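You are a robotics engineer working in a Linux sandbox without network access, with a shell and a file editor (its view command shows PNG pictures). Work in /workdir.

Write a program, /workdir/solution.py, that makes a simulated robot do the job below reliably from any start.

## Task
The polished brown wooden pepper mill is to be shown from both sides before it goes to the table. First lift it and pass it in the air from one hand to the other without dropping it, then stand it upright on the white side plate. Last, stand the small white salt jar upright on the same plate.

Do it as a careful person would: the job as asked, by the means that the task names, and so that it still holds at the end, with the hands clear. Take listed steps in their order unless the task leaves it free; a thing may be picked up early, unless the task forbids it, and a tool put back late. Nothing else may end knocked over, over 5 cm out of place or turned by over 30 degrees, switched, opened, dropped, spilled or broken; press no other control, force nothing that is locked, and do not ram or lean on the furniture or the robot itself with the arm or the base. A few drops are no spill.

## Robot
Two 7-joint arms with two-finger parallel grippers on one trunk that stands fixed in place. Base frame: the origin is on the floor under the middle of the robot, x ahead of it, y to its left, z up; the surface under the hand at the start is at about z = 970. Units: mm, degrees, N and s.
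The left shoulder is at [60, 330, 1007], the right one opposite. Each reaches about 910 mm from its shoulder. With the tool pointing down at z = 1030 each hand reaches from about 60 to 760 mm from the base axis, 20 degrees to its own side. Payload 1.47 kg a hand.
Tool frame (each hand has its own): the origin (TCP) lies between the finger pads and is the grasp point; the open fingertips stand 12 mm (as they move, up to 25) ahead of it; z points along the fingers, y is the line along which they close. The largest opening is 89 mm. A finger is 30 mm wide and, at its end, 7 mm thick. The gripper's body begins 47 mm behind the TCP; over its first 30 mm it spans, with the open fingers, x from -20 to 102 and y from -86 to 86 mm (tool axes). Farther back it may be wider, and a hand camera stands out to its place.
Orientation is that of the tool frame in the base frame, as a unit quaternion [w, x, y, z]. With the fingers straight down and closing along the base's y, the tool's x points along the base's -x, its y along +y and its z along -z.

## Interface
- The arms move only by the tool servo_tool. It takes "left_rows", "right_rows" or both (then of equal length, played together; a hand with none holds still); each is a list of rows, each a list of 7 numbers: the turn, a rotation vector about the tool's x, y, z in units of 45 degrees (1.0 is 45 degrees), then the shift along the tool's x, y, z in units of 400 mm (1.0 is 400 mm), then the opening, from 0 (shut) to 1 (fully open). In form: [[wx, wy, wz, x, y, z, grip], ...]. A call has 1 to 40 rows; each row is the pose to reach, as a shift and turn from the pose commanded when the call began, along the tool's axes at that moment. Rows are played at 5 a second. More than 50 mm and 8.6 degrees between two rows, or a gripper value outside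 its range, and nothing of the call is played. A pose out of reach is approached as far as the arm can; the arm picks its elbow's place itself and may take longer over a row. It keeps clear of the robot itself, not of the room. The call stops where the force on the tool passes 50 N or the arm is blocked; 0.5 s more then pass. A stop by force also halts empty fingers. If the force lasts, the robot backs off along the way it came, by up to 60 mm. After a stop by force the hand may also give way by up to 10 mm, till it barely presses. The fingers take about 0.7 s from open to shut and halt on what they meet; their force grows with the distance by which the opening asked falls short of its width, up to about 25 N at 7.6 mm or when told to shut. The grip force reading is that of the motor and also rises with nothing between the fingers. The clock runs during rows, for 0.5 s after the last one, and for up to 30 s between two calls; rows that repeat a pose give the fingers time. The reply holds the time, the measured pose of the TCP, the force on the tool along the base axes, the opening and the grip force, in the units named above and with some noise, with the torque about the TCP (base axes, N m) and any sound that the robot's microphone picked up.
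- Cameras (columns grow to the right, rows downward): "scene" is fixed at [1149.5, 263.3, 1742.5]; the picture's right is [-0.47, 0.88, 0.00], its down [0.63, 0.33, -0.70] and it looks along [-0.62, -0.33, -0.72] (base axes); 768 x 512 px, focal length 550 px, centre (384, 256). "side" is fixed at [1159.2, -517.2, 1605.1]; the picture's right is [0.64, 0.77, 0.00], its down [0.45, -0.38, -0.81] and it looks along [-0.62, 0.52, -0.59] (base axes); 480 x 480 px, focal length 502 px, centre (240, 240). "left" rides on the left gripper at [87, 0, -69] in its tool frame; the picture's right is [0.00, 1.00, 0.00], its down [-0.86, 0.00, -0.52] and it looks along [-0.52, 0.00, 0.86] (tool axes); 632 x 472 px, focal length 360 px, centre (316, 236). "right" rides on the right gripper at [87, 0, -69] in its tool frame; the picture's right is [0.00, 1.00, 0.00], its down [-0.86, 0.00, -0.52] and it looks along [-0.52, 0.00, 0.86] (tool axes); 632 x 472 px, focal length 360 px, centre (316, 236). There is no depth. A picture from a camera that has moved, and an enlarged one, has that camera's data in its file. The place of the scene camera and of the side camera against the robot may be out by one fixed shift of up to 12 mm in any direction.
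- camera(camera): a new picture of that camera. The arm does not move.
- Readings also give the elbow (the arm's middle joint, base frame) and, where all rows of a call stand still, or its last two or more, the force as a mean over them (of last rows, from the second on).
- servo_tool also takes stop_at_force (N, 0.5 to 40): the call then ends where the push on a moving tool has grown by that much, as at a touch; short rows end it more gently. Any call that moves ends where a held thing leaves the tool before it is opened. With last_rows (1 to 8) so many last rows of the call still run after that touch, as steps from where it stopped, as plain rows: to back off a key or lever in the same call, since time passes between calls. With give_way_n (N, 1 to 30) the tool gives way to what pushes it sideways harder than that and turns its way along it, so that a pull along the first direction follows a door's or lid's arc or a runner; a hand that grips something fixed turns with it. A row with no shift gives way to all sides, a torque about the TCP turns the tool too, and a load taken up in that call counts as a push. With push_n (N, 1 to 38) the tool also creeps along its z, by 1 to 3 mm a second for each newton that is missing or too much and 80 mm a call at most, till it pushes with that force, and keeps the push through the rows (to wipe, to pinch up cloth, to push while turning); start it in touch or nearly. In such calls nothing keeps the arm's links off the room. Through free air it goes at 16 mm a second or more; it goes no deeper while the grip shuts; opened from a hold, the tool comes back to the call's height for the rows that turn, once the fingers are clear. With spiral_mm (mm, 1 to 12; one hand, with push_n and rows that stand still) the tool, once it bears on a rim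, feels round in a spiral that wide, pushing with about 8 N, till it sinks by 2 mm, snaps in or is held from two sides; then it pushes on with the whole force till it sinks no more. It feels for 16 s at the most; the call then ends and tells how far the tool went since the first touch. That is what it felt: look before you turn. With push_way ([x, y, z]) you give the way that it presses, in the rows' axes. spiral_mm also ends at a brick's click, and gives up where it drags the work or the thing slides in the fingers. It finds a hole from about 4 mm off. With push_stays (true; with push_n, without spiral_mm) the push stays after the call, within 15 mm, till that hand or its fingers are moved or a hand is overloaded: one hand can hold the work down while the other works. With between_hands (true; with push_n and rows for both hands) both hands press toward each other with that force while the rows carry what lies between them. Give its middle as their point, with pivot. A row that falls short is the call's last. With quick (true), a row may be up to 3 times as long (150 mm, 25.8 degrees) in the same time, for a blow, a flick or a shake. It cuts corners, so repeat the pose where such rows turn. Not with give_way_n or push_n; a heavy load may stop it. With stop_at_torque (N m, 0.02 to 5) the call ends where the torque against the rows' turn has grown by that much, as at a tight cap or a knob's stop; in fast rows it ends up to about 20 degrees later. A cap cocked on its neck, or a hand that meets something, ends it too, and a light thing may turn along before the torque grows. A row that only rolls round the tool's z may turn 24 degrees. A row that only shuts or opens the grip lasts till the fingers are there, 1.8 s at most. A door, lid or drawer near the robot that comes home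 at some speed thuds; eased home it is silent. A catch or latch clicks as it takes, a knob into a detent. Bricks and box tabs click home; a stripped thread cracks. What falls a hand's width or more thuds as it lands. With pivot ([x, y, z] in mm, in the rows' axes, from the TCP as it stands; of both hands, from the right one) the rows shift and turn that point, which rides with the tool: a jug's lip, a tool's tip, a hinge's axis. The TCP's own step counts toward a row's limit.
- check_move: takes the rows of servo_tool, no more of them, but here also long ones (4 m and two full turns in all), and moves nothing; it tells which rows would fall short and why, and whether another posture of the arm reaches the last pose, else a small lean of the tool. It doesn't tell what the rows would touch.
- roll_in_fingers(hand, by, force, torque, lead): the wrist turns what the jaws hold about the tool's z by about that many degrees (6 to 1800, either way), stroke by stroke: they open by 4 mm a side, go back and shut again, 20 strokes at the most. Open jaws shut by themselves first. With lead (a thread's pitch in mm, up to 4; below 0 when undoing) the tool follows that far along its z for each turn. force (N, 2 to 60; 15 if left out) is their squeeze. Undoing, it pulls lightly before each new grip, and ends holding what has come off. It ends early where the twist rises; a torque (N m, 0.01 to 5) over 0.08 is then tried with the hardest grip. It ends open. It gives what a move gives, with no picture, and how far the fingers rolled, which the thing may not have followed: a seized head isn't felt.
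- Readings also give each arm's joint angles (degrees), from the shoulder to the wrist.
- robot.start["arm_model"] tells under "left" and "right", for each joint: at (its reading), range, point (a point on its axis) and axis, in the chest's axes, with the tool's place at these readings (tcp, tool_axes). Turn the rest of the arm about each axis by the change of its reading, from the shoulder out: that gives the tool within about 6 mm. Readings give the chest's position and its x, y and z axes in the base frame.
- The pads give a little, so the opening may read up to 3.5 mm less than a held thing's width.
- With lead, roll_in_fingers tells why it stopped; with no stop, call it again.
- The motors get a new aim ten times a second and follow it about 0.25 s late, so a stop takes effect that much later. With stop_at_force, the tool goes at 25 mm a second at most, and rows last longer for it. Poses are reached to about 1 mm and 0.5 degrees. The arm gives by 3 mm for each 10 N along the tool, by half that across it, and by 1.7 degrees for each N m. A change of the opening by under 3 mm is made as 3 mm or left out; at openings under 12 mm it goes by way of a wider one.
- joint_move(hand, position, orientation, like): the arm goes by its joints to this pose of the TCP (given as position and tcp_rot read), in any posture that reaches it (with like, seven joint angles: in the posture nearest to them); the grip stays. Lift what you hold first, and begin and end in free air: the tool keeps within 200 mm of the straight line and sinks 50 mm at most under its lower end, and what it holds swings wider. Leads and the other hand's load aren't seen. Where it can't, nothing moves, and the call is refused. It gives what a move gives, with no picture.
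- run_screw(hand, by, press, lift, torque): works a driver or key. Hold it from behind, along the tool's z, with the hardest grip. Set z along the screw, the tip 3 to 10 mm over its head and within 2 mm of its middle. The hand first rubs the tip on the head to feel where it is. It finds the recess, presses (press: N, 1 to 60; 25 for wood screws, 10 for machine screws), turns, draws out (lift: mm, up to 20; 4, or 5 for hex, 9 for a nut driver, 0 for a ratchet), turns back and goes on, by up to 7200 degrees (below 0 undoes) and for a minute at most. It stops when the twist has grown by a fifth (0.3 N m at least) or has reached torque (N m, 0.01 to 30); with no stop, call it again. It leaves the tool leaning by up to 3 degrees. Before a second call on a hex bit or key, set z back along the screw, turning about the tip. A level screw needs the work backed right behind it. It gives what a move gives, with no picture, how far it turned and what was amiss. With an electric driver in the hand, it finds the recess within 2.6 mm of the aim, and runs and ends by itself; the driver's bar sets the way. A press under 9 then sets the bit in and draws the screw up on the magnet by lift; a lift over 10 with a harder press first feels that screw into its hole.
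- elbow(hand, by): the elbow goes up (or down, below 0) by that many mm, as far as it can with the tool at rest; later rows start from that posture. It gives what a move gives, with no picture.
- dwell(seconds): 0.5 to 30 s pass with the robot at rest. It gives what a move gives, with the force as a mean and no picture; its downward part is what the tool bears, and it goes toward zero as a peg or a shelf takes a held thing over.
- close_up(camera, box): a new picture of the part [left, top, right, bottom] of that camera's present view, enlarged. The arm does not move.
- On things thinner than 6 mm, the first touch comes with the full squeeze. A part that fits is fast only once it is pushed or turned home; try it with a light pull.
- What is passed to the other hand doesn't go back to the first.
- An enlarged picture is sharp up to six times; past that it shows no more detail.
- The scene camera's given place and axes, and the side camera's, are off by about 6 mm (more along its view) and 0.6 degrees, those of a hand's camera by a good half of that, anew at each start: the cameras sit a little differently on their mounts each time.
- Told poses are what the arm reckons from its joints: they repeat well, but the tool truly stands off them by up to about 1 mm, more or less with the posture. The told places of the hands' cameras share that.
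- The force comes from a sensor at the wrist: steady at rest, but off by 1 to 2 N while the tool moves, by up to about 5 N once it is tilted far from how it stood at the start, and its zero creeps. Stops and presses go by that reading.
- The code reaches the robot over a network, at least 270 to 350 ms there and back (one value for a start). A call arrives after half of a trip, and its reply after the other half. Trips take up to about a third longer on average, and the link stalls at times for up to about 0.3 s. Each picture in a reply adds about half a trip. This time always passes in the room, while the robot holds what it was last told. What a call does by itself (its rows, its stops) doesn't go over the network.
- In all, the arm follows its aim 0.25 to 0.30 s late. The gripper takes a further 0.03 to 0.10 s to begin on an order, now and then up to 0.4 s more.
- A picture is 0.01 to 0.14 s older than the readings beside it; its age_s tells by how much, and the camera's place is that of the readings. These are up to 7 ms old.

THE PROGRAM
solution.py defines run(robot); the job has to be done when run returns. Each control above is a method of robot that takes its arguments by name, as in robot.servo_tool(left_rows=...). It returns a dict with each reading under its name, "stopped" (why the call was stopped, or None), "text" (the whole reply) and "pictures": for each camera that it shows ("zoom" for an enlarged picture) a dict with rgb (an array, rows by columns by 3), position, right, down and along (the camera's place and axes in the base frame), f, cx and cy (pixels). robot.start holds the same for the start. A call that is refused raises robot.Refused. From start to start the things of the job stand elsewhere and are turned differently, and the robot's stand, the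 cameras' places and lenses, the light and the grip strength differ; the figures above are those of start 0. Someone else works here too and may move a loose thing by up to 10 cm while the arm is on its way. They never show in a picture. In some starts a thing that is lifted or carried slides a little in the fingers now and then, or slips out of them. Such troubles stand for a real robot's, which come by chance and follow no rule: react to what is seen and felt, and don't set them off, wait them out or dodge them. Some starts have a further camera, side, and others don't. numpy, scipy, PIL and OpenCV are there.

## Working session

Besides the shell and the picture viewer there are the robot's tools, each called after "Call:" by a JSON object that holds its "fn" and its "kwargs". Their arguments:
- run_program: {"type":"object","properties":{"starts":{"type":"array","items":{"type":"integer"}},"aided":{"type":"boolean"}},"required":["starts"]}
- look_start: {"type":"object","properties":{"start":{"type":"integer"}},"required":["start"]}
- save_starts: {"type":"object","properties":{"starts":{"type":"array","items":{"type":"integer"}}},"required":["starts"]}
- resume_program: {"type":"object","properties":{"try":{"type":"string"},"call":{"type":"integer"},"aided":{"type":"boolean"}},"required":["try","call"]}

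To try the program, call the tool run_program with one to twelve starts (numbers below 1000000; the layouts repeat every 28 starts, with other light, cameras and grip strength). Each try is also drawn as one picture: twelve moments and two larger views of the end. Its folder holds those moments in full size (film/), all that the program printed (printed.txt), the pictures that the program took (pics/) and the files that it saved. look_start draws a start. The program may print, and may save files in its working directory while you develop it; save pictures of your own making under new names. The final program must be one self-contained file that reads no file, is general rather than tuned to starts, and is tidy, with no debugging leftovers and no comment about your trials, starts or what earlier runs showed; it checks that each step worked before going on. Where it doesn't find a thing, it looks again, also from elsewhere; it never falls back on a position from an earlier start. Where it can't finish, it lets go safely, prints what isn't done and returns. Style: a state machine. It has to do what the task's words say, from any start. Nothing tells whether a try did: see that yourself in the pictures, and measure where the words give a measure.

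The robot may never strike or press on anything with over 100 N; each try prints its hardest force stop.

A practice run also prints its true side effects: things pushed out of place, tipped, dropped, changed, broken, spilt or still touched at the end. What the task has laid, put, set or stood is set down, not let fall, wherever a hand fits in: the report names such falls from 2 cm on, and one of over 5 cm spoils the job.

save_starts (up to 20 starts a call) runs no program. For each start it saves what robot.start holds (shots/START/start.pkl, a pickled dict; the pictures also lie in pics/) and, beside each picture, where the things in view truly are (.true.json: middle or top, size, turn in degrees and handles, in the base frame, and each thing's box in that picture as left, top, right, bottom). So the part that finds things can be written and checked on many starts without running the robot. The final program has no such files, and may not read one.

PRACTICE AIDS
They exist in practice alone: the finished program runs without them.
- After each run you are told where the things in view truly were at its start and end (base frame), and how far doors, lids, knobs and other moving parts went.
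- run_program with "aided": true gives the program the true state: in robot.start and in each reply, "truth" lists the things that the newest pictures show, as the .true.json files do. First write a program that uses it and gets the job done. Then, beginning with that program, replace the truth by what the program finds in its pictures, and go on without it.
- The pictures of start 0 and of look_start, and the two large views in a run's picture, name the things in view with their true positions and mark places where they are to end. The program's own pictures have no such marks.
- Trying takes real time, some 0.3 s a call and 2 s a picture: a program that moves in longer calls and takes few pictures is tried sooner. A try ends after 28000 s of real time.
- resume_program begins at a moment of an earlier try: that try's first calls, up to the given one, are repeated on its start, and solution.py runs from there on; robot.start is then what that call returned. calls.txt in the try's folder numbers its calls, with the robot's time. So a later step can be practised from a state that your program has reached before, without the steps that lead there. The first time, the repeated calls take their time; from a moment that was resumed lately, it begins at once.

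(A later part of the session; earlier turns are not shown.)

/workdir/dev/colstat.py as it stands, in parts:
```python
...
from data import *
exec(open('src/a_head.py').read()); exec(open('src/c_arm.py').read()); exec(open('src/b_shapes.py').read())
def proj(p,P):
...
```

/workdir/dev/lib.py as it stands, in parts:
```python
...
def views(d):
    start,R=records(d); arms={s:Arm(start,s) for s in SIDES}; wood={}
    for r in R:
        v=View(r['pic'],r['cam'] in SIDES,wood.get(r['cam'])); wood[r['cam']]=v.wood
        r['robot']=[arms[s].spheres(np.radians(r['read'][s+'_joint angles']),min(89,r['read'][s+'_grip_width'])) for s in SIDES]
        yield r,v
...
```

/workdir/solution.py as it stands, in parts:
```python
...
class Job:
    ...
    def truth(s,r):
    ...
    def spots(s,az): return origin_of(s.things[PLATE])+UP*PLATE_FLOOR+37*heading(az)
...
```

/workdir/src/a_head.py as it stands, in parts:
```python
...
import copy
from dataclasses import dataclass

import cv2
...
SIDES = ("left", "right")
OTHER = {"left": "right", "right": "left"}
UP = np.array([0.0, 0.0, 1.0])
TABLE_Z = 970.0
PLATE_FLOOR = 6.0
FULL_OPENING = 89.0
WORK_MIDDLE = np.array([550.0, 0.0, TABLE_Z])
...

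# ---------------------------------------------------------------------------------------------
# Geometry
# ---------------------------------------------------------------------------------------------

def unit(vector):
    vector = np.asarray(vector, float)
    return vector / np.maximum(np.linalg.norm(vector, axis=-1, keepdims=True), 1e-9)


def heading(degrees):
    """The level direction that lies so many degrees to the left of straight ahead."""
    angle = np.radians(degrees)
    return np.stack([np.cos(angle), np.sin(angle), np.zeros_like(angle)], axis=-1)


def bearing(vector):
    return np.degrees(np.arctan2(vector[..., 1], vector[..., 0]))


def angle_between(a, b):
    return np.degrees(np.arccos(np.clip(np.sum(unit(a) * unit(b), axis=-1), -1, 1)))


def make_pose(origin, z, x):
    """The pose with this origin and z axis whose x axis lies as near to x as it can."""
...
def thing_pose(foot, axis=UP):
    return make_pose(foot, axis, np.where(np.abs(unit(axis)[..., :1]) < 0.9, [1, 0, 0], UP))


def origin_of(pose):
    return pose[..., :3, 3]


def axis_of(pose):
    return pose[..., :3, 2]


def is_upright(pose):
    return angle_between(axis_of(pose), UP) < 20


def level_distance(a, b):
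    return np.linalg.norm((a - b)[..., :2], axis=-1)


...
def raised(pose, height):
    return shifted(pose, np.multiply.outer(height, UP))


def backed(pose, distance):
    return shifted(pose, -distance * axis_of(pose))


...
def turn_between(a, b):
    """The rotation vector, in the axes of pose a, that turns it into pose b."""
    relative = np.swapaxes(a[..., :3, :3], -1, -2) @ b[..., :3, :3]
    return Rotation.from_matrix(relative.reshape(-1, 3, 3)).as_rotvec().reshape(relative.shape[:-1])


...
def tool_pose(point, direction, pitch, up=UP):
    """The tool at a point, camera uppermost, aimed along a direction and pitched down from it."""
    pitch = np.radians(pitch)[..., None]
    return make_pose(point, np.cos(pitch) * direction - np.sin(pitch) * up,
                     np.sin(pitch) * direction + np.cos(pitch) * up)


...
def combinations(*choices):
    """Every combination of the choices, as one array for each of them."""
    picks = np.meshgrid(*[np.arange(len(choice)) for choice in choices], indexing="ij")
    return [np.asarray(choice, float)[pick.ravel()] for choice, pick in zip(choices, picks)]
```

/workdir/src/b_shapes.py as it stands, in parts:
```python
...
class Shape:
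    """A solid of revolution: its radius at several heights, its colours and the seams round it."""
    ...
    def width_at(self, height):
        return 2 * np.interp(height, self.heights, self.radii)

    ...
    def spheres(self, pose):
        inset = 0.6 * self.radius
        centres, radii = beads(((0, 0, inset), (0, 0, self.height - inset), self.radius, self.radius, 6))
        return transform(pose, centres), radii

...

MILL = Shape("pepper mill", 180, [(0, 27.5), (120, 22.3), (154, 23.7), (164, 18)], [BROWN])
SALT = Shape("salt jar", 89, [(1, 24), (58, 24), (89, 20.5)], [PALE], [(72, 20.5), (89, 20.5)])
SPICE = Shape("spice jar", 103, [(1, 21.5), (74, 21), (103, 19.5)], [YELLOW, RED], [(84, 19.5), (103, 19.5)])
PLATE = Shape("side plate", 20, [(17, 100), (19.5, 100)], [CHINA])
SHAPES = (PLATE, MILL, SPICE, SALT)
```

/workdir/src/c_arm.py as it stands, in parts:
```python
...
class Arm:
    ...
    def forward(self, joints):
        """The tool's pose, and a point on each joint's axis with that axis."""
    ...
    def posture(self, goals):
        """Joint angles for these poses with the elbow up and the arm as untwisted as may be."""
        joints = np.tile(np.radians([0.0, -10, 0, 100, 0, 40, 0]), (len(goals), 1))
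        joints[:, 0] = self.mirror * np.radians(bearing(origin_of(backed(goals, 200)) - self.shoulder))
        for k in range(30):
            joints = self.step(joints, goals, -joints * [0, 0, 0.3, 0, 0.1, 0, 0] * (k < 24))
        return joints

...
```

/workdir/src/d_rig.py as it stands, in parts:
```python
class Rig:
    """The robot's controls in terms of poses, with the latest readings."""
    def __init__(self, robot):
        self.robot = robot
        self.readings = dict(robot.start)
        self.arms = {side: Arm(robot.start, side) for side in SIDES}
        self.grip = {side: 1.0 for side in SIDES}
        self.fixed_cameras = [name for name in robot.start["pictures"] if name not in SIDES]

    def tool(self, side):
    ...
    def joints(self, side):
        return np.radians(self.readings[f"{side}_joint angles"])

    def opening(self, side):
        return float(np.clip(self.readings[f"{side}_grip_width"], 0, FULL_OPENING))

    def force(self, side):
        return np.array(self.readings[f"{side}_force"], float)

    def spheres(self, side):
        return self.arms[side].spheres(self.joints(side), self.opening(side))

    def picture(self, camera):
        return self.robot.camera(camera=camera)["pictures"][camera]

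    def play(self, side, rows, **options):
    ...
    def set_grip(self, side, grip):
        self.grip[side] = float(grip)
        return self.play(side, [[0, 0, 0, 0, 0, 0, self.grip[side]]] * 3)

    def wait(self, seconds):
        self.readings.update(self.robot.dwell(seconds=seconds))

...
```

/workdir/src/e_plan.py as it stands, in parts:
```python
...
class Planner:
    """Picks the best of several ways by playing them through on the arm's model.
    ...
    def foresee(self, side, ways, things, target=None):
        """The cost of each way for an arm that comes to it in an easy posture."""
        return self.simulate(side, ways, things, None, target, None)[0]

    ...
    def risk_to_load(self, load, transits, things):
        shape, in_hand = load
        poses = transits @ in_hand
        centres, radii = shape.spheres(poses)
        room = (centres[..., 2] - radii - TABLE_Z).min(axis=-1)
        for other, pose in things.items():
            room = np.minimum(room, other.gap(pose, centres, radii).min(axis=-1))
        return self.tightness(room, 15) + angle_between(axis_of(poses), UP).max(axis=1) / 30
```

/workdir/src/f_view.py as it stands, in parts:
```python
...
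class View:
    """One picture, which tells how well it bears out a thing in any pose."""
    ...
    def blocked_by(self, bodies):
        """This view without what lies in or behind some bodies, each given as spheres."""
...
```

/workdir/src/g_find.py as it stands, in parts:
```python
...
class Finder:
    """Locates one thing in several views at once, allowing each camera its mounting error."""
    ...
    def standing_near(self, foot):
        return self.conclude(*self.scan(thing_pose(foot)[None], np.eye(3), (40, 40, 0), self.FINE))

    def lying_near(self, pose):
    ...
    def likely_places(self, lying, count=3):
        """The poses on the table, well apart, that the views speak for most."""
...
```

```bash
cd /workdir && python - <<'E'
s=open('src/c_arm.py').read()
s=s.replace('''        for k in range(30):
''','''        tool, _, axes = self.forward(joints)
        turn = Rotation.from_matrix(goals[:, :3, :3] @ np.swapaxes(tool[:, :3, :3], 1, 2)).as_quat()
        turn *= np.where(turn[:, 3:] < 0, -1, 1)
        joints[:, 6] = 2 * np.arctan2(np.sum(turn[:, :3] * axes[:, 6], axis=1), turn[:, 3])
        for k in range(30):
''')
open('src/c_arm.py','w').write(s)

s=open('src/b_shapes.py').read()
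s=s.replace('''MILL = Shape(''','''class Dish(Shape):
    """A shape that is hollow on top, with a flat floor."""

    FLOOR_HEIGHT, FLOOR_RADIUS = 6.0, 65.0

    def top_at(self, away):
        return np.interp(away, [self.FLOOR_RADIUS, self.radius], [self.FLOOR_HEIGHT, self.height])

    def gap(self, pose, centres, radii):
        away = level_distance(centres, origin_of(pose))
        above = centres[..., 2] - origin_of(pose)[2] - self.top_at(away + radii / 2)
        return np.hypot(np.maximum(away - self.radius, 0), np.maximum(above, 0)) - radii


MILL = Shape(''').replace('PLATE = Shape(','PLATE = Dish(')
open('src/b_shapes.py','w').write(s)

s=open('src/a_head.py').read()
s=s.replace('PLATE_FLOOR = 6.0\n','').replace('from dataclasses import dataclass\n','from contextlib import suppress\nfrom dataclasses import dataclass\nfrom enum import Enum, auto\n')
open('src/a_head.py','w').write(s)

s=open('src/d_rig.py').read()
s=s.replace('''        self.fixed_cameras = [name for name in robot.start["pictures"] if name not in SIDES]
''','''        self.cameras = sorted(robot.start["pictures"], key=lambda name: name in SIDES)
''')
s=s.replace('''    def force(self, side):
        return np.array(self.readings[f"{side}_force"], float)

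''','')
s=s.replace('''    def picture(self, camera):
        return self.robot.camera(camera=camera)["pictures"][camera]
''','''    def pictures(self):
        pictures = {}
        for camera in self.cameras:
            self.readings.update(self.robot.camera(camera=camera))
            pictures[camera] = self.readings["pictures"][camera]
        return pictures
''')
s='''# ---------------------------------------------------------------------------------------------
# The controls
# ---------------------------------------------------------------------------------------------

'''+s
open('src/d_rig.py','w').write(s)
E
cat > src/h_scene.py <<'E'
@dataclass
class Load:
    shape: Shape
    in_hand: np.ndarray


class Scene:
    """Where the things are, as far as the pictures and the hands tell."""

    GLIMPSED, FOUND, CERTAIN = 0.15, 0.35, 0.7
    EMPTY_OPENING = 8.0

    def __init__(self, rig):
        self.rig = rig
        self.places = {}
        self.errors = {}
        self.loads = {}
        self.seen = set()
        self.views = {}
        self.study(rig.readings["pictures"], thorough=False)

    def held(self):
        return {load.shape: self.rig.tool(side) @ load.in_hand for side, load in self.loads.items()}

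    def obstacles(self, side):
        """The things that one arm has to keep off: all but its own load."""
        own = self.loads[side].shape if side in self.loads else None
        return {shape: pose for shape, pose in {**self.places, **self.held()}.items() if shape is not own}

    def look(self, thorough=False):
        """Looks with every camera and tells whether anything has moved."""
        return self.study(self.rig.pictures(), thorough)

    def study(self, pictures, thorough):
        for name, picture in pictures.items():
            self.views[name] = View(picture, name in SIDES, self.views[name].wood if name in self.views else None)
        self.seen = set()
        moved = False
        for shape in SHAPES:
            sighting = None if shape in self.held() else self.sight(shape, thorough)
            if sighting:
                self.seen.add(shape)
                moved |= self.note(shape, sighting)
        return moved

    def finder(self, shape, without=None):
        things = {**self.places, **self.held()}
        bodies = [self.rig.spheres(side) for side in SIDES]
        bodies += [other.spheres(pose) for other, pose in things.items() if other not in (shape, PLATE)]
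        return Finder(shape, [view.blocked_by(bodies) for name, view in self.views.items() if name != without])

    def sight(self, shape, thorough):
        """Seeks a thing where it was, then standing anywhere and, to be thorough, lying anywhere."""
        finder = self.finder(shape)
        again, elsewhere = None, []
        if shape in self.places:
            again = self.sight_near(finder, self.places[shape])
            stayed = level_distance(origin_of(again.pose), origin_of(self.places[shape])) < 25
            if stayed and again.evidence > (self.CERTAIN if thorough else self.FOUND):
                return again
        for lying in (False, True) if thorough and shape in (MILL, SALT) else (False,):
            if all(sighting.evidence < self.CERTAIN for sighting in elsewhere):
                elsewhere += [self.sight_near(finder, pose) for pose in finder.likely_places(lying)]
        best = max(elsewhere, key=lambda sighting: sighting.evidence)
        if again and stayed and again.evidence > max(self.GLIMPSED, best.evidence - self.GLIMPSED):
            return again
        return best if best.evidence > self.FOUND else None

    def sight_near(self, finder, pose):
        if not is_upright(pose):
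            return finder.lying_near(pose)
        foot = origin_of(pose).copy()
        foot[2] = TABLE_Z if finder.shape is PLATE else self.ground_under(foot)
        return finder.standing_near(foot)

    def ground_under(self, point):
        away = level_distance(point, origin_of(self.places[PLATE])) if PLATE in self.places else np.inf
        return TABLE_Z + (PLATE.top_at(away) if away < PLATE.radius else 0)

    def note(self, shape, sighting):
        """Merges a sighting with what was known, and tells whether it is news."""
        pose, error = sighting.pose, sighting.error
        old, old_error = self.places.get(shape), self.errors.get(shape)
        news = (old is None or angle_between(axis_of(old), axis_of(pose)) > 10
                or np.linalg.norm(shape.middle(old) - shape.middle(pose)) > 3 * np.hypot(error, old_error))
        if not news:
            mean = (pose * old_error ** 2 + old * error ** 2) / (old_error ** 2 + error ** 2)
            pose, error = thing_pose(origin_of(mean), axis_of(mean)), min(error, old_error)
        self.places[shape], self.errors[shape] = pose, error
        return bool(news)

    def inspect_load(self, side):
        """Finds from the other cameras' last pictures how a load has slid in the fingers."""
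        load, tool = self.loads[side], self.rig.tool(side)
        sighting = self.finder(load.shape, without=side).in_hand(tool, tool @ load.in_hand)
        if sighting.evidence > self.GLIMPSED:
            self.take(side, load.shape, sighting.pose)

    def take(self, side, shape, pose):
        """Notes a thing as held. The jaws centre it between them."""
        in_hand = np.linalg.inv(self.rig.tool(side)) @ pose
        self.loads[side] = Load(shape, thing_pose(origin_of(in_hand) * [1, 0, 1], axis_of(in_hand) * [1, 0, 1]))
        self.places.pop(shape, None)

    def leave(self, side):
        """Notes a load as standing where the hand has it."""
        load = self.loads.pop(side)
        foot = origin_of(self.rig.tool(side) @ load.in_hand)
        self.places[load.shape] = thing_pose([foot[0], foot[1], self.ground_under(foot)])
        self.errors[load.shape] = 4.0

    def drop_lost_loads(self):
        """Forgets the loads that have left the fingers, and gives their shapes."""
        empty = [side for side in self.loads if self.rig.opening(side) < self.EMPTY_OPENING]
        return [self.loads.pop(side).shape for side in empty]

    def stands_on_plate(self, shape):
        return (shape in self.places and PLATE in self.places and is_upright(self.places[shape])
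                and level_distance(origin_of(self.places[shape]), origin_of(self.places[PLATE])) + shape.radius < 84)


E
cat > src/i_job.py <<'E'
# ---------------------------------------------------------------------------------------------
# The job
# ---------------------------------------------------------------------------------------------

FAST, STEADY, SLOW, WARY, CREEPING = 42.0, 28.0, 16.0, 5.0, 1.6  # mm a row
STAND_OFF = 85.0
HOVER_Z = TABLE_Z + 250
CARRY_Z = TABLE_Z + 135
SPOT_RADIUS = 37.0
AZIMUTHS = np.arange(-75, 76, 15)
SPREADS = np.array([150.0, 165.0, 180.0])


@dataclass(frozen=True)
class Grip:
    """How far above its foot a thing is taken, how steeply, and how far short of its axis."""

    height: float
    pitch: float
    short: float
    cost: float = 0.0

    def pose(self, thing, direction):
        axis = axis_of(thing)
        square = unit(direction - (direction @ axis)[..., None] * axis)
        return backed(tool_pose(origin_of(thing) + self.height * axis, square, self.pitch, axis), self.short)

    def in_hand(self):
        return np.linalg.inv(self.pose(np.eye(4), heading(0.0)))


MILL_HEAD, MILL_BODY = Grip(142, 35, 3, 0.3), Grip(78, 18, 3, 4.0)
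STANDING_GRIPS = {MILL: (Grip(142, 45, 3), Grip(142, 55, 3, 0.3), MILL_HEAD, MILL_BODY),
                  SALT: (Grip(50, 45, 4), Grip(50, 35, 4, 0.3), Grip(50, 60, 4, 0.5), Grip(50, 20, 4, 3.0))}
LYING_GRIPS = {MILL: (Grip(78, 18, 9),), SALT: (Grip(42, 25, 9),)}


def counterpart(grip):
    """The grip for the second hand on the mill, at the end that the first leaves free."""
    return MILL_BODY if grip.height == MILL_HEAD.height else MILL_HEAD


def holding(feet, azimuths, in_hand):
    """The tool poses, facing these ways, that hold a load upright with its foot at these points."""
    tool = np.linalg.inv(in_hand)
    return make_pose(feet, UP, heading(azimuths - bearing(axis_of(tool)))) @ tool


def at_least(pose, level):
    return raised(pose, np.maximum(level - origin_of(pose)[..., 2], 0))


class Trouble(Exception):
    """A step has not gone as it should."""


class State(Enum):
    SURVEY = auto()
    SEARCH = auto()
    CHOOSE = auto()
    APPROACH = auto()
    GRASP = auto()
    LIFT = auto()
    PRESENT = auto()
    TAKE_OVER = auto()
    LET_GO = auto()
    CARRY = auto()
    SET_DOWN = auto()
    PUT_ASIDE = auto()
    RECOVER = auto()
    GIVE_UP = auto()
    END = auto()


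class Job:
    """The state machine. Each state is the method of its name, which returns the next state."""

    MOST_STEPS = 120
    MOST_TROUBLES = 10

    def __init__(self, robot):
        self.failures = (Trouble, robot.Refused)
        self.rig = Rig(robot)
        self.planner = Planner(self.rig)
        self.scene = Scene(self.rig)
        self.shape = self.hand = self.grip = self.direction = None
        self.salt_hand = self.taken_from = self.landing = None
        self.receiver = None
        self.set_on_plate = set()
        self.reaching = set()
        self.setbacks = []

    def run(self):
        state, steps = State.SURVEY, 0
        while state is not State.END:
            steps += 1
            if steps > self.MOST_STEPS or len(self.setbacks) > self.MOST_TROUBLES:
                state = State.GIVE_UP
            try:
                state = getattr(self, state.name.lower())()
            except self.failures as trouble:
                print(f"Trouble in {state.name}: {trouble}")
                self.setbacks.append((self.shape, self.hand, self.grip))
                state = State.RECOVER
        self.report()

    def report(self):
        undone = [f"standing the {shape.name} on the plate" for shape in self.pending()]
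        if not self.receiver:
            undone.insert(0, "passing the pepper mill to the other hand")
        print(f"Not done: {'; '.join(undone)}." if undone else "Done: the mill is passed and both stand on the plate.")

    # States --------------------------------------------------------------------------------------

    def survey(self):
        """Takes the free hands out of the way and looks the table over."""
        self.park_free_hands()
        self.scene.look(thorough=True)
        return State.SEARCH if self.unseen() else State.CHOOSE

    def search(self):
        """Looks from other places for what was not seen."""
        missing = self.unseen()
        for place, azimuth, pitch in (((480, 170, 1370), 10, 40), ((380, 90, 1400), 20, 70), ((600, 380, 1350), 70, 35)):
            for side in self.free_hands():
                plan = missing and self.plan_to(side, self.lookout(side, place, azimuth, pitch))
                if plan:
                    self.move(side, plan.transit, FAST)
                    self.scene.look(thorough=True)
                    missing -= self.scene.seen
                    self.park_free_hands()
        for shape in missing - {SPICE}:
            print(f"The {shape.name} is nowhere to be seen.")
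            self.scene.places.pop(shape, None)
        return State.GIVE_UP if missing - {SPICE} else State.CHOOSE

    def choose(self):
        """Settles which thing is next, and with which hand and grip."""
        if self.scene.loads:
            return State.LIFT
        if not self.pending():
            return State.END
        self.shape = self.pending()[0]
        self.set_on_plate.discard(self.shape)
        others = {shape: pose for shape, pose in self.scene.places.items() if shape is not self.shape}
        self.salt_hand = self.easiest_hold(SALT, others)[0] if self.shape is MILL else None
        self.hand, self.grip = self.easiest_hold(self.shape, self.scene.places)
        return State.APPROACH

    def approach(self):
        """Brings the hand over the thing and makes sure that it is still there."""
        ways, directions = self.pick_ways(self.hand, self.grip, self.scene.places[self.shape])
        plan = self.plan(self.hand, ways, target=self.shape)
        self.direction = directions[plan.index]
        self.move(self.hand, plan.transit, FAST)
        return State.APPROACH if self.look_for(self.shape) else State.GRASP

    def grasp(self):
        """Moves in by stages, with a look after each, and shuts the fingers."""
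        self.reaching.add(self.hand)
        for stand_off, stride in ((STAND_OFF, STEADY), (0, SLOW)):
            self.move(self.hand, backed(self.grasp_pose(), stand_off), stride)
            if self.look_for(self.shape):
                self.withdraw(self.hand, stand_off=STAND_OFF - stand_off)
                return State.CHOOSE if self.shape in self.scene.places and self.is_other_grip_needed() else State.APPROACH
        self.move(self.hand, self.grasp_pose(), SLOW)
        pose = self.scene.places[self.shape]
        self.shut_on(self.hand, self.grip, pose)
        self.taken_from = self.shape.middle(pose) * [1, 1, 0] + UP * TABLE_Z
        return State.LIFT

    def lift(self):
        self.move(self.hand, at_least(self.rig.tool(self.hand), CARRY_Z + self.grip.height), SLOW)
        return State.PRESENT if self.shape is MILL and not self.receiver else State.CARRY

    def present(self):
        """Holds the mill upright over the table, where the other hand can get at it."""
        taker = OTHER[self.hand]
        mirror = self.rig.arms[taker].mirror
        points = self.table_points()
        feet, azimuths, spreads = combinations(points + UP * (CARRY_Z - TABLE_Z), -mirror * np.arange(45, 121, 15), SPREADS)
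        offered = holding(feet, azimuths, self.scene.loads[self.hand].in_hand)
        taken = holding(feet, azimuths + mirror * spreads, counterpart(self.grip).in_hand())
        bias = self.planner.foresee(taker, np.stack([backed(taken, STAND_OFF), taken], axis=1), self.scene.places)
        bias += (180 - spreads) / 40 + level_distance(feet, points[0]) / 200
        for shape, pose in self.scene.places.items():
            bias += np.exp(-np.maximum(level_distance(feet, origin_of(pose)) - shape.radius, 0) / 50)
        plan = self.plan(self.hand, np.stack([offered, backed(offered, STAND_OFF)], axis=1), bias)
        self.move(self.hand, plan.transit, STEADY)
        self.look_at_load()
        return State.TAKE_OVER

    def take_over(self):
        """Shuts the other hand on the mill while the first still holds it."""
        taker, grip = OTHER[self.hand], counterpart(self.grip)
        directions = heading(bearing(axis_of(self.rig.tool(self.hand))) + self.rig.arms[taker].mirror * SPREADS)
        poses = grip.pose(self.scene.held()[MILL], directions)
        plan = self.plan(taker, np.stack([backed(poses, STAND_OFF), poses], axis=1), (180 - SPREADS) / 40, target=MILL)
        self.move(taker, plan.transit, FAST)
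        self.look_at_load()
        mill = self.scene.held()[MILL]
        pose = grip.pose(mill, directions[plan.index])
        self.reaching.add(taker)
        self.move(taker, [backed(pose, STAND_OFF / 2), pose], SLOW)
        self.shut_on(taker, grip, mill)
        self.receiver, self.hand, self.grip = taker, taker, grip
        return State.LET_GO

    def let_go(self):
        """Opens the first hand, once the second is sure of the mill, and takes it away."""
        giver = OTHER[self.hand]
        self.rig.wait(0.5)
        self.check_loads()
        self.scene.loads.pop(giver)
        self.withdraw(giver, level=TABLE_Z)
        self.park_free_hands()
        return State.CARRY

    def carry(self):
        """Brings the load over its spot on the plate, and looks at both."""
        plan = self.plan_to_set_down(*self.plate_spots(self.shape, self.hand))
        if plan is None:
            self.setbacks.append((self.shape, self.hand, self.grip))
            return State.PUT_ASIDE
        spot = origin_of(plan.way[1] @ self.scene.loads[self.hand].in_hand) - origin_of(self.scene.places[PLATE])
        self.move(self.hand, plan.transit, STEADY)
        moved = self.look_for(PLATE)
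        self.scene.inspect_load(self.hand)
        self.landing = holding(origin_of(self.scene.places[PLATE]) + spot, bearing(axis_of(plan.way[1])),
                               self.scene.loads[self.hand].in_hand)
        swung = np.degrees(np.linalg.norm(turn_between(plan.way[1], self.landing))) > 8
        return State.CARRY if moved or swung else State.SET_DOWN

    def set_down(self):
        """Lowers the load till it stands, and opens the hand if the plate is still under it."""
        self.touch_down(self.hand, self.landing)
        if self.look_for(PLATE) and not self.is_over_plate():
            return State.LIFT
        self.release(self.hand)
        self.set_on_plate.add(self.shape)
        return State.SURVEY

    def put_aside(self):
        """Stands the load on a free part of the table, from where it can be taken anew."""
        feet = np.vstack([self.taken_from, self.table_points()])
        room = np.min([shape.gap(pose, feet, self.shape.radius) for shape, pose in self.scene.places.items()]
                      + [np.full(len(feet), 60.0)], axis=0)
        plan = self.plan_to_set_down(feet, np.where(room > 10, 60 / room.clip(10), np.inf))
        if plan is None:
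            raise Trouble(f"there is no free place for the {self.shape.name}")
        self.move(self.hand, plan.transit, STEADY)
        self.touch_down(self.hand, plan.way[1])
        self.release(self.hand)
        return State.SURVEY

    def recover(self):
        """Lets things come to rest, takes stock of the hands and draws the empty ones back."""
        self.rig.wait(2.0)
        self.scene.drop_lost_loads()
        if len(self.scene.loads) == 2:
            return State.LET_GO
        if self.scene.loads and self.hand not in self.scene.loads:
            self.receiver, self.hand, self.grip = None, OTHER[self.hand], counterpart(self.grip)
        for side in self.free_hands():
            self.withdraw(side)
        return State.SURVEY

    def give_up(self):
        """Sets down what is held, on a free place or else right below, and clears the hands."""
        for step in (self.recover, self.empty_hand, self.empty_hand_here, self.park_free_hands):
            with suppress(*self.failures):
                step()
        return State.END

    # Steps that the states share -----------------------------------------------------------------

    def empty_hand(self):
        if len(self.scene.loads) == 2:
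            self.let_go()
        if self.scene.loads:
            self.lift()
            self.put_aside()

    def empty_hand_here(self):
        for side, load in list(self.scene.loads.items()):
            foot = origin_of(self.rig.tool(side) @ load.in_hand)
            self.touch_down(side, raised(self.rig.tool(side), TABLE_Z - foot[2]))
            self.release(side)

    def move(self, side, path, stride):
        stopped = self.rig.move(side, path, stride)
        self.check_loads()
        if stopped:
            raise Trouble(f"the {side} arm was stopped: {stopped}")

    def check_loads(self):
        for shape in self.scene.drop_lost_loads():
            raise Trouble(f"the {shape.name} has slipped out of the fingers")

    def look_for(self, shape):
        """Makes sure that a thing is in sight, and tells whether anything has moved."""
        moved = self.scene.look()
        self.check_loads()
        if shape not in self.scene.seen:
            raise Trouble(f"the {shape.name} is not where it was")
        return moved

    def look_at_load(self):
        self.scene.look()
        self.check_loads()
        self.scene.inspect_load(self.hand)

    def shut_on(self, side, grip, pose):
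        self.rig.set_grip(side, 0)
        self.check_loads()
        if abs(self.rig.opening(side) - self.shape.width_at(grip.height)) > 7:
            raise Trouble(f"the {side} hand has shut to {self.rig.opening(side):.0f} mm, not on the {self.shape.name}")
        self.scene.take(side, self.shape, pose)

    def touch_down(self, side, landing):
        """Lowers a load till it is felt to stand. A touch well above the ground is tried again."""
        self.move(side, at_least(landing, origin_of(self.rig.tool(side))[2]), SLOW)
        self.rig.move(side, raised(landing, 25), WARY, stop_at_force=6)
        for _ in range(4):
            self.check_loads()
            before = origin_of(self.rig.tool(side))[2]
            touched = self.rig.move(side, raised(landing, -15), CREEPING, stop_at_force=3)
            self.check_loads()
            level = origin_of(self.rig.tool(side))[2]
            if touched and (level - origin_of(landing)[2] < 6 or before - level < 2.5):
                return
        raise Trouble(f"the {self.shape.name} was not felt to touch down")

    def release(self, side):
        self.scene.leave(side)
        self.withdraw(side)

    def withdraw(self, side, stand_off=STAND_OFF, level=HOVER_Z):
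        """Opens a hand and, if it is at a thing, backs it off and raises it."""
        if self.rig.opening(side) < FULL_OPENING - 3:
            self.rig.set_grip(side, 1)
        if self.rig.opening(side) < FULL_OPENING - 15:
            raise Trouble(f"the {side} hand has not opened")
        if side in self.reaching:
            self.reaching.remove(side)
            clear = backed(self.rig.tool(side), stand_off)
            self.move(side, clear, SLOW)
            self.move(side, at_least(clear, level), STEADY)

    def park_free_hands(self):
        for _ in SIDES:
            for side in sorted(self.unparked(), key=lambda side: -origin_of(self.rig.tool(side))[2]):
                plan = self.plan_to(side, self.lookout(side))
                if plan:
                    self.move(side, plan.transit, FAST)
        for side in self.unparked():
            raise Trouble(f"the {side} arm finds no way back")

    # What is known and what can be done ------------------------------------------------------------

    def pending(self):
        return [shape for shape in (MILL, SALT) if not (shape in self.set_on_plate and self.scene.stands_on_plate(shape))]

    def unseen(self):
        known = self.scene.seen | set(self.scene.held()) | ({SPICE} & set(self.scene.places))
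        return set(SHAPES) - known

    def free_hands(self):
        return [side for side in SIDES if side not in self.scene.loads]

    def unparked(self):
        return [side for side in self.free_hands()
                if np.linalg.norm(origin_of(self.rig.tool(side)) - origin_of(self.lookout(side))) > 20]

    def is_over_plate(self):
        foot = origin_of(self.scene.held()[self.shape])
        return level_distance(foot, origin_of(self.scene.places[PLATE])) < SPOT_RADIUS + 12

    def is_other_grip_needed(self):
        return self.grip not in self.grips(self.shape)

    def grips(self, shape):
        return (STANDING_GRIPS if is_upright(self.scene.places[shape]) else LYING_GRIPS)[shape]

    def lookout(self, side, place=(340, 330, 1370), inward=30, pitch=25):
        """A pose above everything, on the hand's own side, from which its camera sees the table."""
        mirror = self.rig.arms[side].mirror
        return tool_pose(np.multiply(place, [1, -mirror, 1]), heading(mirror * float(inward)), float(pitch))

    def outward(self, side, point):
        return bearing(point - self.rig.arms[side].shoulder)

    def grasp_pose(self):
        return self.grip.pose(self.scene.places[self.shape], self.direction)

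    def table_points(self):
        """Points between the things, which are thus on the table; the first is their middle."""
        feet = np.array([self.taken_from] + [origin_of(pose) for pose in self.scene.places.values()])
        feet[:, 2] = TABLE_Z
        middle = feet.mean(axis=0)
        return np.vstack([middle] + [middle + share * (feet - middle) for share in (0.35, 0.7)])

    def plate_spots(self, shape, side):
        """Places for a foot on the plate, with their costs. The mill leaves the near side to the jar."""
        centre = origin_of(self.scene.places[PLATE]) + UP * PLATE.FLOOR_HEIGHT
        mate = SALT if shape is MILL else MILL
        away = centre - mate.middle(self.scene.places[mate]) if mate in self.scene.places else np.full(3, np.inf)
        if np.hypot(*away[:2]) < PLATE.radius:
            turns = np.arange(-30, 31, 15)
            radius = np.clip(2 * SPOT_RADIUS - np.hypot(*away[:2]), 30, SPOT_RADIUS + 8)
            return centre + radius * heading(bearing(away) + turns), (turns / 20) ** 2
        turns = np.arange(-120, 121, 30)
        best = self.outward(self.salt_hand, centre) if shape is MILL else self.outward(side, centre) + 180
        return centre + SPOT_RADIUS * heading(best + turns), (turns / 60) ** 2

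    def pick_ways(self, side, grip, thing):
        """Ways to hover, stand off, grasp and lift, and the direction from which each comes."""
        if is_upright(thing):
            directions = heading(self.outward(side, origin_of(thing)) + AZIMUTHS)
        else:
            directions = np.outer([-0.3, 0, 0.3], np.cross(axis_of(thing), UP)) - UP
        poses = grip.pose(thing, directions)
        before = backed(poses, STAND_OFF)
        return np.stack([at_least(before, HOVER_Z), before, poses, at_least(poses, CARRY_Z + grip.height)], axis=1), directions

    def place_ways(self, side, in_hand, spots, costs):
        """Ways to hover, stand a load on a spot, back off and rise, with the costs of their spots."""
        feet, turns = combinations(spots, AZIMUTHS)
        poses = holding(feet, self.outward(side, feet) + turns, in_hand)
        after = backed(poses, STAND_OFF)
        ways = np.stack([raised(poses, CARRY_Z - feet[:, 2]), poses, after, at_least(after, HOVER_Z)], axis=1)
        return ways, np.repeat(costs, len(AZIMUTHS))

    def easiest_hold(self, shape, things):
        """The hand and grip with which taking a thing and standing it on the plate go best."""
        passing = shape is MILL and not self.receiver
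        others = {other: pose for other, pose in things.items() if other is not shape}
        costs = {}
        for side in [self.receiver] if shape is MILL and self.receiver else SIDES:
            for grip in self.grips(shape):
                placer, last_grip = (OTHER[side], counterpart(grip)) if passing else (side, grip)
                picks = self.pick_ways(side, grip, self.scene.places[shape])[0]
                places, bias = self.place_ways(placer, last_grip.in_hand(), *self.plate_spots(shape, placer))
                costs[side, grip] = (min(self.planner.foresee(side, picks, things, shape).min(), 100)
                                     + min((self.planner.foresee(placer, places, others) + bias).min(), 50)
                                     + grip.cost + 1.5 * self.setbacks.count((shape, side, grip)))
        return min(costs, key=costs.get)

    def plan(self, side, ways, bias=0.0, target=None):
        plan = self.planner.best(side, ways, self.scene.obstacles(side), bias, target, self.scene.loads.get(side))
        if plan is None:
            raise Trouble(f"the {side} arm finds no clear way")
        return plan

    def plan_to(self, side, pose):
        return self.planner.best(side, pose[None, None], self.scene.obstacles(side))

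    def plan_to_set_down(self, spots, costs):
        with suppress(Trouble):
            return self.plan(self.hand, *self.place_ways(self.hand, self.scene.loads[self.hand].in_hand, spots, costs))
        return None


def run(robot):
    Job(robot).run()
E
sed -i 's/        shape, in_hand = load\n//' src/e_plan.py && python - <<'E'
s=open('/workdir/src/e_plan.py').read()
s=s.replace('''        shape, in_hand = load
        poses = transits @ in_hand
        centres, radii = shape.spheres(poses)
''','''        poses = transits @ load.in_hand
        centres, radii = load.shape.spheres(poses)
''')
open('/workdir/src/e_plan.py','w').write(s)
E
cat > dev/build.py <<'E'
"""python dev/build.py [harness files...]  -> solution.py"""
import sys
parts=['a_head','c_arm','b_shapes','d_rig','e_plan','f_view','g_find','h_scene','i_job']
text='\n\n\n'.join(open(f'src/{p}.py').read().strip('\n') for p in parts)+'\n'
for h in sys.argv[1:]: text+='\n\n'+open(h).read()
open('solution.py','w').write(text)
E
cat > dev/spy.py <<'E'
import pickle as _pickle, builtins as _builtins, time as _time, traceback as _tb
_LOG=[]
def print(*a):
    s=' '.join(str(x) for x in a); _LOG.append(s); _builtins.print(s[:160])
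def _note(*a): _LOG.append(' '.join(str(x) for x in a))
class Spy:
    def __init__(s, robot): s.r=robot; s.start=robot.start; s.Refused=robot.Refused; s.log=[('start',{},robot.start,'')]; s.last=dict(robot.start); s.tag=''; s.n=0; s.truth={}; s.hook=None; s.learn(robot.start)
    def learn(s,r):
        for t in r.get('truth',[]): s.truth[t['name']]=t
    def __getattr__(s,name):
        def f(**kw):
            if s.hook: kw=s.hook(name,kw) or kw
            r=getattr(s.r,name)(**kw); s.n+=1; s.last={**s.last,**r}; s.learn(r)
            e=dict(s.last); e['pictures']={k:{**v,'rgb':cv2.imencode('.png',v['rgb'],[cv2.IMWRITE_PNG_COMPRESSION,1])[1]} for k,v in r.get('pictures',{}).items()}
            s.log.append((name,kw,e,s.tag))
            if name in('servo_tool','dwell'):
                for h in SIDES:
                    if name=='dwell' or h+'_rows' in kw:
                        _note(f"  #{s.n} {name} {h} t={r['time_s']} p={r[h+'_position']} q={[round(v) for v in r[h+'_joint angles']]} F={r[h+'_force']} w={r[h+'_grip_width']} g={r[h+'_grasp_force']} stop={r['stopped']}", [l for l in r['text'].split('\n') if 'sound' in l or 'hear' in l or 'note' in l] or '')
            return r
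        return f
_SPY=None; _JOB=None
def _wrap(cls,name,after=None,before=None):
    old=getattr(cls,name)
    def f(self,*a,**k):
        if before: before(self,*a,**k)
        t=_time.process_time(); r=old(self,*a,**k)
        if after: after(self,r,_time.process_time()-t,*a,**k)
        return r
    setattr(cls,name,f)
def _state(nm):
    def b(self): _SPY.tag=nm; _note(f'== {nm} #{_SPY.n} t={_SPY.last["time_s"]}',getattr(self.shape,'name',None),self.hand,self.grip)
    return b
for _s in State:
    if _s is not State.END: _wrap(Job,_s.name.lower(),before=_state(_s.name))
def _vs(sh,pose):
    t=_SPY.truth.get(sh.name)
    return f"truth-diff {np.round(sh.middle(pose)-t['centre']).tolist()} tilt {t['tilt']}" if t else ''
def _sight(self,r,dt,shape,thorough):
    _note(f'   see {shape.name}:', 'NONE' if r is None else f'{np.round(shape.middle(r.pose)).tolist()} ax {np.round(axis_of(r.pose),2).tolist() if not is_upright(r.pose) else ""} ev {r.evidence:.2f} err {r.error:.1f} '+_vs(shape,r.pose), f'{dt:.1f}s')
_wrap(Scene,'sight',_sight)
_wrap(Scene,'note',lambda self,r,dt,shape,s:r and _note('   NEWS',shape.name))
_wrap(Finder,'in_hand',lambda self,r,dt,tool,e:_note(f'   inhand {self.shape.name} ev {r.evidence:.2f} shift {np.round(self.shape.middle(r.pose)-self.shape.middle(e),1).tolist()} swing {angle_between(axis_of(r.pose),axis_of(e)):.1f} tilt {angle_between(axis_of(r.pose),UP):.1f}',_vs(self.shape,r.pose),f'{dt:.1f}s'))
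_wrap(Planner,'best',lambda self,r,dt,side,ways,*a,**k:_note(f'   plan {side} of {len(ways)}:',r and f'cost {r.cost:.1f} az {bearing(axis_of(r.way[0])):.0f} at {np.round(origin_of(r.way[0])).tolist()}',f'{dt:.1f}s'))
_wrap(Job,'easiest_hold',lambda self,r,dt,shape,things:_note('   hold',shape.name,r,f'{dt:.1f}s'))
_SETUP=[]
def run(robot):
    global _SPY,_JOB
    _SPY=Spy(robot)
    try:
        _JOB=Job(_SPY)
        for f in _SETUP: f(_JOB)
        _JOB.run()
    except Exception: print(_tb.format_exc()[-700:]); _note(_tb.format_exc())
    finally:
        _pickle.dump(_SPY.log,open('log.pkl','wb')); open('dbg.txt','w').write('\n'.join(_LOG))
E
python dev/build.py dev/spy.py && python -c "import solution" && wc solution.py
```

```text
 1340  6831 63946 solution.py
```

Call:
{"fn": "run_program", "kwargs": {"starts": [0,1,2,3,4,5,6,7,8,9,10,11], "aided": true}}

```text
start 0: the program ran to its end; ended at 167 s after 99 calls; force stops 0; side effects: none; picture: runs/010_start0/film.png
truly, at the start (base frame, mm): pepper mill middle [440.0, 9.0, 1060.0], turned -51.0 degrees; side plate middle [838.0, -118.0, 980.0], turned 134.0 degrees; salt jar middle [703.0, 170.0, 1013.0], turned 52.0 degrees
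truly, at the end (base frame, mm): pepper mill middle [869.0, -108.0, 1066.0], turned -131.0 degrees; side plate middle [838.0, -118.0, 980.0], turned 134.0 degrees; salt jar middle [800.0, -134.0, 1019.0], turned 31.0 degrees
Done: the mill is passed and both stand on the plate.

start 1: the program ran to its end; ended at 163 s after 99 calls; force stops 0; side effects: none; picture: runs/010_start1/film.png
truly, at the start (base frame, mm): pepper mill middle [255.0, -74.0, 1060.0], turned 133.0 degrees; side plate middle [534.0, 80.0, 980.0], turned 126.0 degrees; salt jar middle [368.0, -115.0, 1013.0], turned -124.0 degrees; lid middle [368.0, -115.0, 1051.0], turned -124.0 degrees; lid middle [554.0, -323.0, 1064.0], turned -45.0 degrees; spice jar middle [554.0, -323.0, 1020.0], turned -45.0 degrees
truly, at the end (base frame, mm): pepper mill middle [565.0, 100.0, 1066.0], turned 116.0 degrees; side plate middle [534.0, 80.0, 980.0], turned 126.0 degrees; salt jar middle [507.0, 59.0, 1019.0], turned 167.0 degrees; lid middle [554.0, -323.0, 1064.0], turned -45.0 degrees; spice jar middle [554.0, -323.0, 1020.0], turned -45.0 degrees; lid middle [507.0, 59.0, 1058.0], turned 167.0 degrees
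truly, parts that move: island drawer slides from 0 (shut) to 410 (open) mm: 0 at the start, 0 to 0 on the way, 0 at the end
Done: the mill is passed and both stand on the plate.

start 2: the program ran to its end; ended at 156 s after 99 calls; force stops 0; side effects: none; picture: runs/010_start2/film.png
truly, at the start (base frame, mm): pepper mill middle [506.0, -314.0, 1060.0], turned -108.0 degrees; side plate middle [645.0, 78.0, 980.0], turned 139.0 degrees; salt jar middle [437.0, -27.0, 1013.0], turned 7.0 degrees; lid middle [437.0, -27.0, 1051.0], turned 7.0 degrees
truly, at the end (base frame, mm): pepper mill middle [672.0, 97.0, 1066.0], turned -26.0 degrees; side plate middle [645.0, 78.0, 980.0], turned 139.0 degrees; salt jar middle [609.0, 56.0, 1019.0], turned -40.0 degrees
Done: the mill is passed and both stand on the plate.

start 3: the program ran to its end; ended at 161 s after 99 calls; force stops 0; side effects: none; picture: runs/010_start3/film.png
truly, at the start (base frame, mm): pepper mill middle [377.0, 170.0, 1060.0], turned 67.0 degrees; side plate middle [803.0, 40.0, 980.0], turned 4.0 degrees; salt jar middle [404.0, 4.0, 1013.0], turned -148.0 degrees; lid middle [404.0, 4.0, 1051.0], turned -148.0 degrees; lid middle [658.0, -148.0, 1064.0], turned -45.0 degrees; spice jar middle [658.0, -148.0, 1020.0], turned -45.0 degrees
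truly, at the end (base frame, mm): pepper mill middle [836.0, 30.0, 1066.0], turned 122.0 degrees; side plate middle [803.0, 40.0, 980.0], turned 4.0 degrees; salt jar middle [766.0, 54.0, 1019.0], turned -97.0 degrees
Done: the mill is passed and both stand on the plate.

start 4: the program ran to its end; ended at 154 s after 99 calls; force stops 0; side effects: none; picture: runs/010_start4/film.png
truly, at the start (base frame, mm): pepper mill middle [283.0, 68.0, 1060.0], turned 170.0 degrees; side plate middle [632.0, 67.0, 980.0], turned 59.0 degrees; salt jar middle [473.0, 272.0, 1013.0], turned -164.0 degrees; lid middle [506.0, -110.0, 1064.0], turned -45.0 degrees; spice jar middle [506.0, -110.0, 1020.0], turned -45.0 degrees; lid middle [473.0, 272.0, 1051.0], turned -164.0 degrees
truly, at the end (base frame, mm): pepper mill middle [660.0, 87.0, 1066.0], turned 162.0 degrees; side plate middle [632.0, 67.0, 980.0], turned 59.0 degrees; salt jar middle [599.0, 47.0, 1019.0], turned 162.0 degrees; lid middle [506.0, -110.0, 1064.0], turned -45.0 degrees
Done: the mill is passed and both stand on the plate.

start 5: the program ran to its end; ended at 164 s after 99 calls; force stops 0; side effects: none; picture: runs/010_start5/film.png
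truly, at the start (base frame, mm): pepper mill middle [341.0, -89.0, 1060.0], turned 47.0 degrees; side plate middle [620.0, 205.0, 980.0], turned 101.0 degrees; salt jar middle [379.0, 14.0, 1013.0], turned 127.0 degrees; lid middle [379.0, 14.0, 1051.0], turned 127.0 degrees; lid middle [556.0, -89.0, 1064.0], turned -45.0 degrees; spice jar middle [556.0, -89.0, 1020.0], turned -45.0 degrees
truly, at the end (base frame, mm): pepper mill middle [647.0, 228.0, 1066.0], turned 117.0 degrees; side plate middle [620.0, 205.0, 980.0], turned 101.0 degrees; salt jar middle [595.0, 177.0, 1019.0], turned 78.0 degrees; lid middle [595.0, 177.0, 1058.0], turned 78.0 degrees; lid middle [556.0, -89.0, 1064.0], turned -45.0 degrees
truly, parts that move: island drawer slides from 0 (shut) to 410 (open) mm: 0 at the start, 0 to 0 on the way, 0 at the end
Done: the mill is passed and both stand on the plate.

start 6: the program ran to its end; ended at 152 s after 99 calls; force stops 0; side effects: none; picture: runs/010_start6/film.png
truly, at the start (base frame, mm): pepper mill middle [455.0, -146.0, 1060.0], turned -122.0 degrees; side plate middle [728.0, 210.0, 980.0], turned -45.0 degrees; salt jar middle [474.0, 241.0, 1013.0], turned 60.0 degrees; lid middle [559.0, -92.0, 1064.0], turned -45.0 degrees; spice jar middle [559.0, -92.0, 1020.0], turned -45.0 degrees; lid middle [474.0, 241.0, 1051.0], turned 60.0 degrees
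truly, at the end (base frame, mm): pepper mill middle [761.0, 204.0, 1066.0], turned -67.0 degrees; side plate middle [728.0, 210.0, 980.0], turned -45.0 degrees; salt jar middle [686.0, 215.0, 1019.0], turned 106.0 degrees; lid middle [559.0, -92.0, 1064.0], turned -45.0 degrees
Done: the mill is passed and both stand on the plate.

start 7: the program ran to its end; ended at 162 s after 99 calls; force stops 0; side effects: none; picture: runs/010_start7/film.png
truly, at the start (base frame, mm): pepper mill middle [433.0, -243.0, 1060.0], turned 119.0 degrees; side plate middle [845.0, -98.0, 980.0], turned 81.0 degrees; salt jar middle [581.0, 175.0, 1013.0], turned -41.0 degrees; lid middle [581.0, 175.0, 1051.0], turned -41.0 degrees; lid middle [670.0, -274.0, 1064.0], turned -45.0 degrees; spice jar middle [670.0, -274.0, 1020.0], turned -45.0 degrees
truly, at the end (base frame, mm): pepper mill middle [883.0, -93.0, 1066.0], turned 27.0 degrees; side plate middle [845.0, -98.0, 980.0], turned 81.0 degrees; salt jar middle [818.0, -112.0, 1019.0], turned -69.0 degrees
Done: the mill is passed and both stand on the plate.

start 8: the program ran to its end; ended at 165 s after 99 calls; force stops 0; side effects: none; picture: runs/010_start8/film.png
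truly, at the start (base frame, mm): pepper mill middle [429.0, 58.0, 1060.0], turned 15.0 degrees; side plate middle [750.0, -28.0, 980.0], turned 150.0 degrees; salt jar middle [356.0, -184.0, 1013.0], turned 116.0 degrees; lid middle [356.0, -184.0, 1051.0], turned 116.0 degrees; lid middle [641.0, -245.0, 1064.0], turned -45.0 degrees; spice jar middle [641.0, -245.0, 1020.0], turned -45.0 degrees
truly, at the end (base frame, mm): pepper mill middle [782.0, -43.0, 1066.0], turned 91.0 degrees; side plate middle [750.0, -28.0, 980.0], turned 150.0 degrees; salt jar middle [717.0, -11.0, 1019.0], turned 164.0 degrees; lid middle [641.0, -245.0, 1064.0], turned -45.0 degrees
truly, parts that move: island drawer slides from 0 (shut) to 410 (open) mm: 0 at the start, 0 to 0 on the way, 0 at the end
Done: the mill is passed and both stand on the plate.

start 9: the program ran to its end; ended at 154 s after 99 calls; force stops 0; side effects: none; picture: runs/010_start9/film.png
truly, at the start (base frame, mm): pepper mill middle [458.0, -218.0, 1060.0], turned -17.0 degrees; side plate middle [617.0, -22.0, 980.0], turned -69.0 degrees; salt jar middle [314.0, -89.0, 1013.0], turned -146.0 degrees; lid middle [314.0, -89.0, 1051.0], turned -146.0 degrees; lid middle [567.0, -239.0, 1064.0], turned -45.0 degrees; spice jar middle [567.0, -239.0, 1020.0], turned -45.0 degrees
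truly, at the end (base frame, mm): pepper mill middle [649.0, -41.0, 1066.0], turned 69.0 degrees; side plate middle [617.0, -22.0, 980.0], turned -69.0 degrees; salt jar middle [586.0, -3.0, 1019.0], turned -59.0 degrees; lid middle [567.0, -239.0, 1064.0], turned -45.0 degrees; spice jar middle [567.0, -239.0, 1020.0], turned -45.0 degrees
Done: the mill is passed and both stand on the plate.

start 10: the program ran to its end; ended at 165 s after 99 calls; force stops 0; side effects: none; picture: runs/010_start10/film.png
truly, at the start (base frame, mm): pepper mill middle [436.0, 81.0, 1060.0], turned 164.0 degrees; side plate middle [653.0, 45.0, 980.0], turned 23.0 degrees; salt jar middle [506.0, -238.0, 1013.0], turned -1.0 degrees; lid middle [506.0, -238.0, 1051.0], turned -1.0 degrees; lid middle [650.0, -254.0, 1064.0], turned -45.0 degrees
truly, at the end (base frame, mm): pepper mill middle [682.0, 27.0, 1066.0], turned -180.0 degrees; side plate middle [653.0, 45.0, 980.0], turned 23.0 degrees; salt jar middle [615.0, 58.0, 1019.0], turned 39.0 degrees; lid middle [650.0, -254.0, 1064.0], turned -45.0 degrees
Done: the mill is passed and both stand on the plate.

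start 11: the program ran to its end; ended at 162 s after 99 calls; force stops 0; side effects: none; picture: runs/010_start11/film.png
truly, at the start (base frame, mm): pepper mill middle [257.0, -8.0, 1060.0], turned -16.0 degrees; side plate middle [691.0, 148.0, 980.0], turned -48.0 degrees; salt jar middle [398.0, 112.0, 1013.0], turned -160.0 degrees; lid middle [398.0, 112.0, 1051.0], turned -160.0 degrees; lid middle [667.0, -139.0, 1064.0], turned -45.0 degrees; spice jar middle [667.0, -139.0, 1020.0], turned -45.0 degrees
truly, at the end (base frame, mm): pepper mill middle [720.0, 172.0, 1066.0], turned -25.0 degrees; side plate middle [691.0, 148.0, 980.0], turned -48.0 degrees; salt jar middle [661.0, 127.0, 1019.0], turned 169.0 degrees
Done: the mill is passed and both stand on the plate.
```

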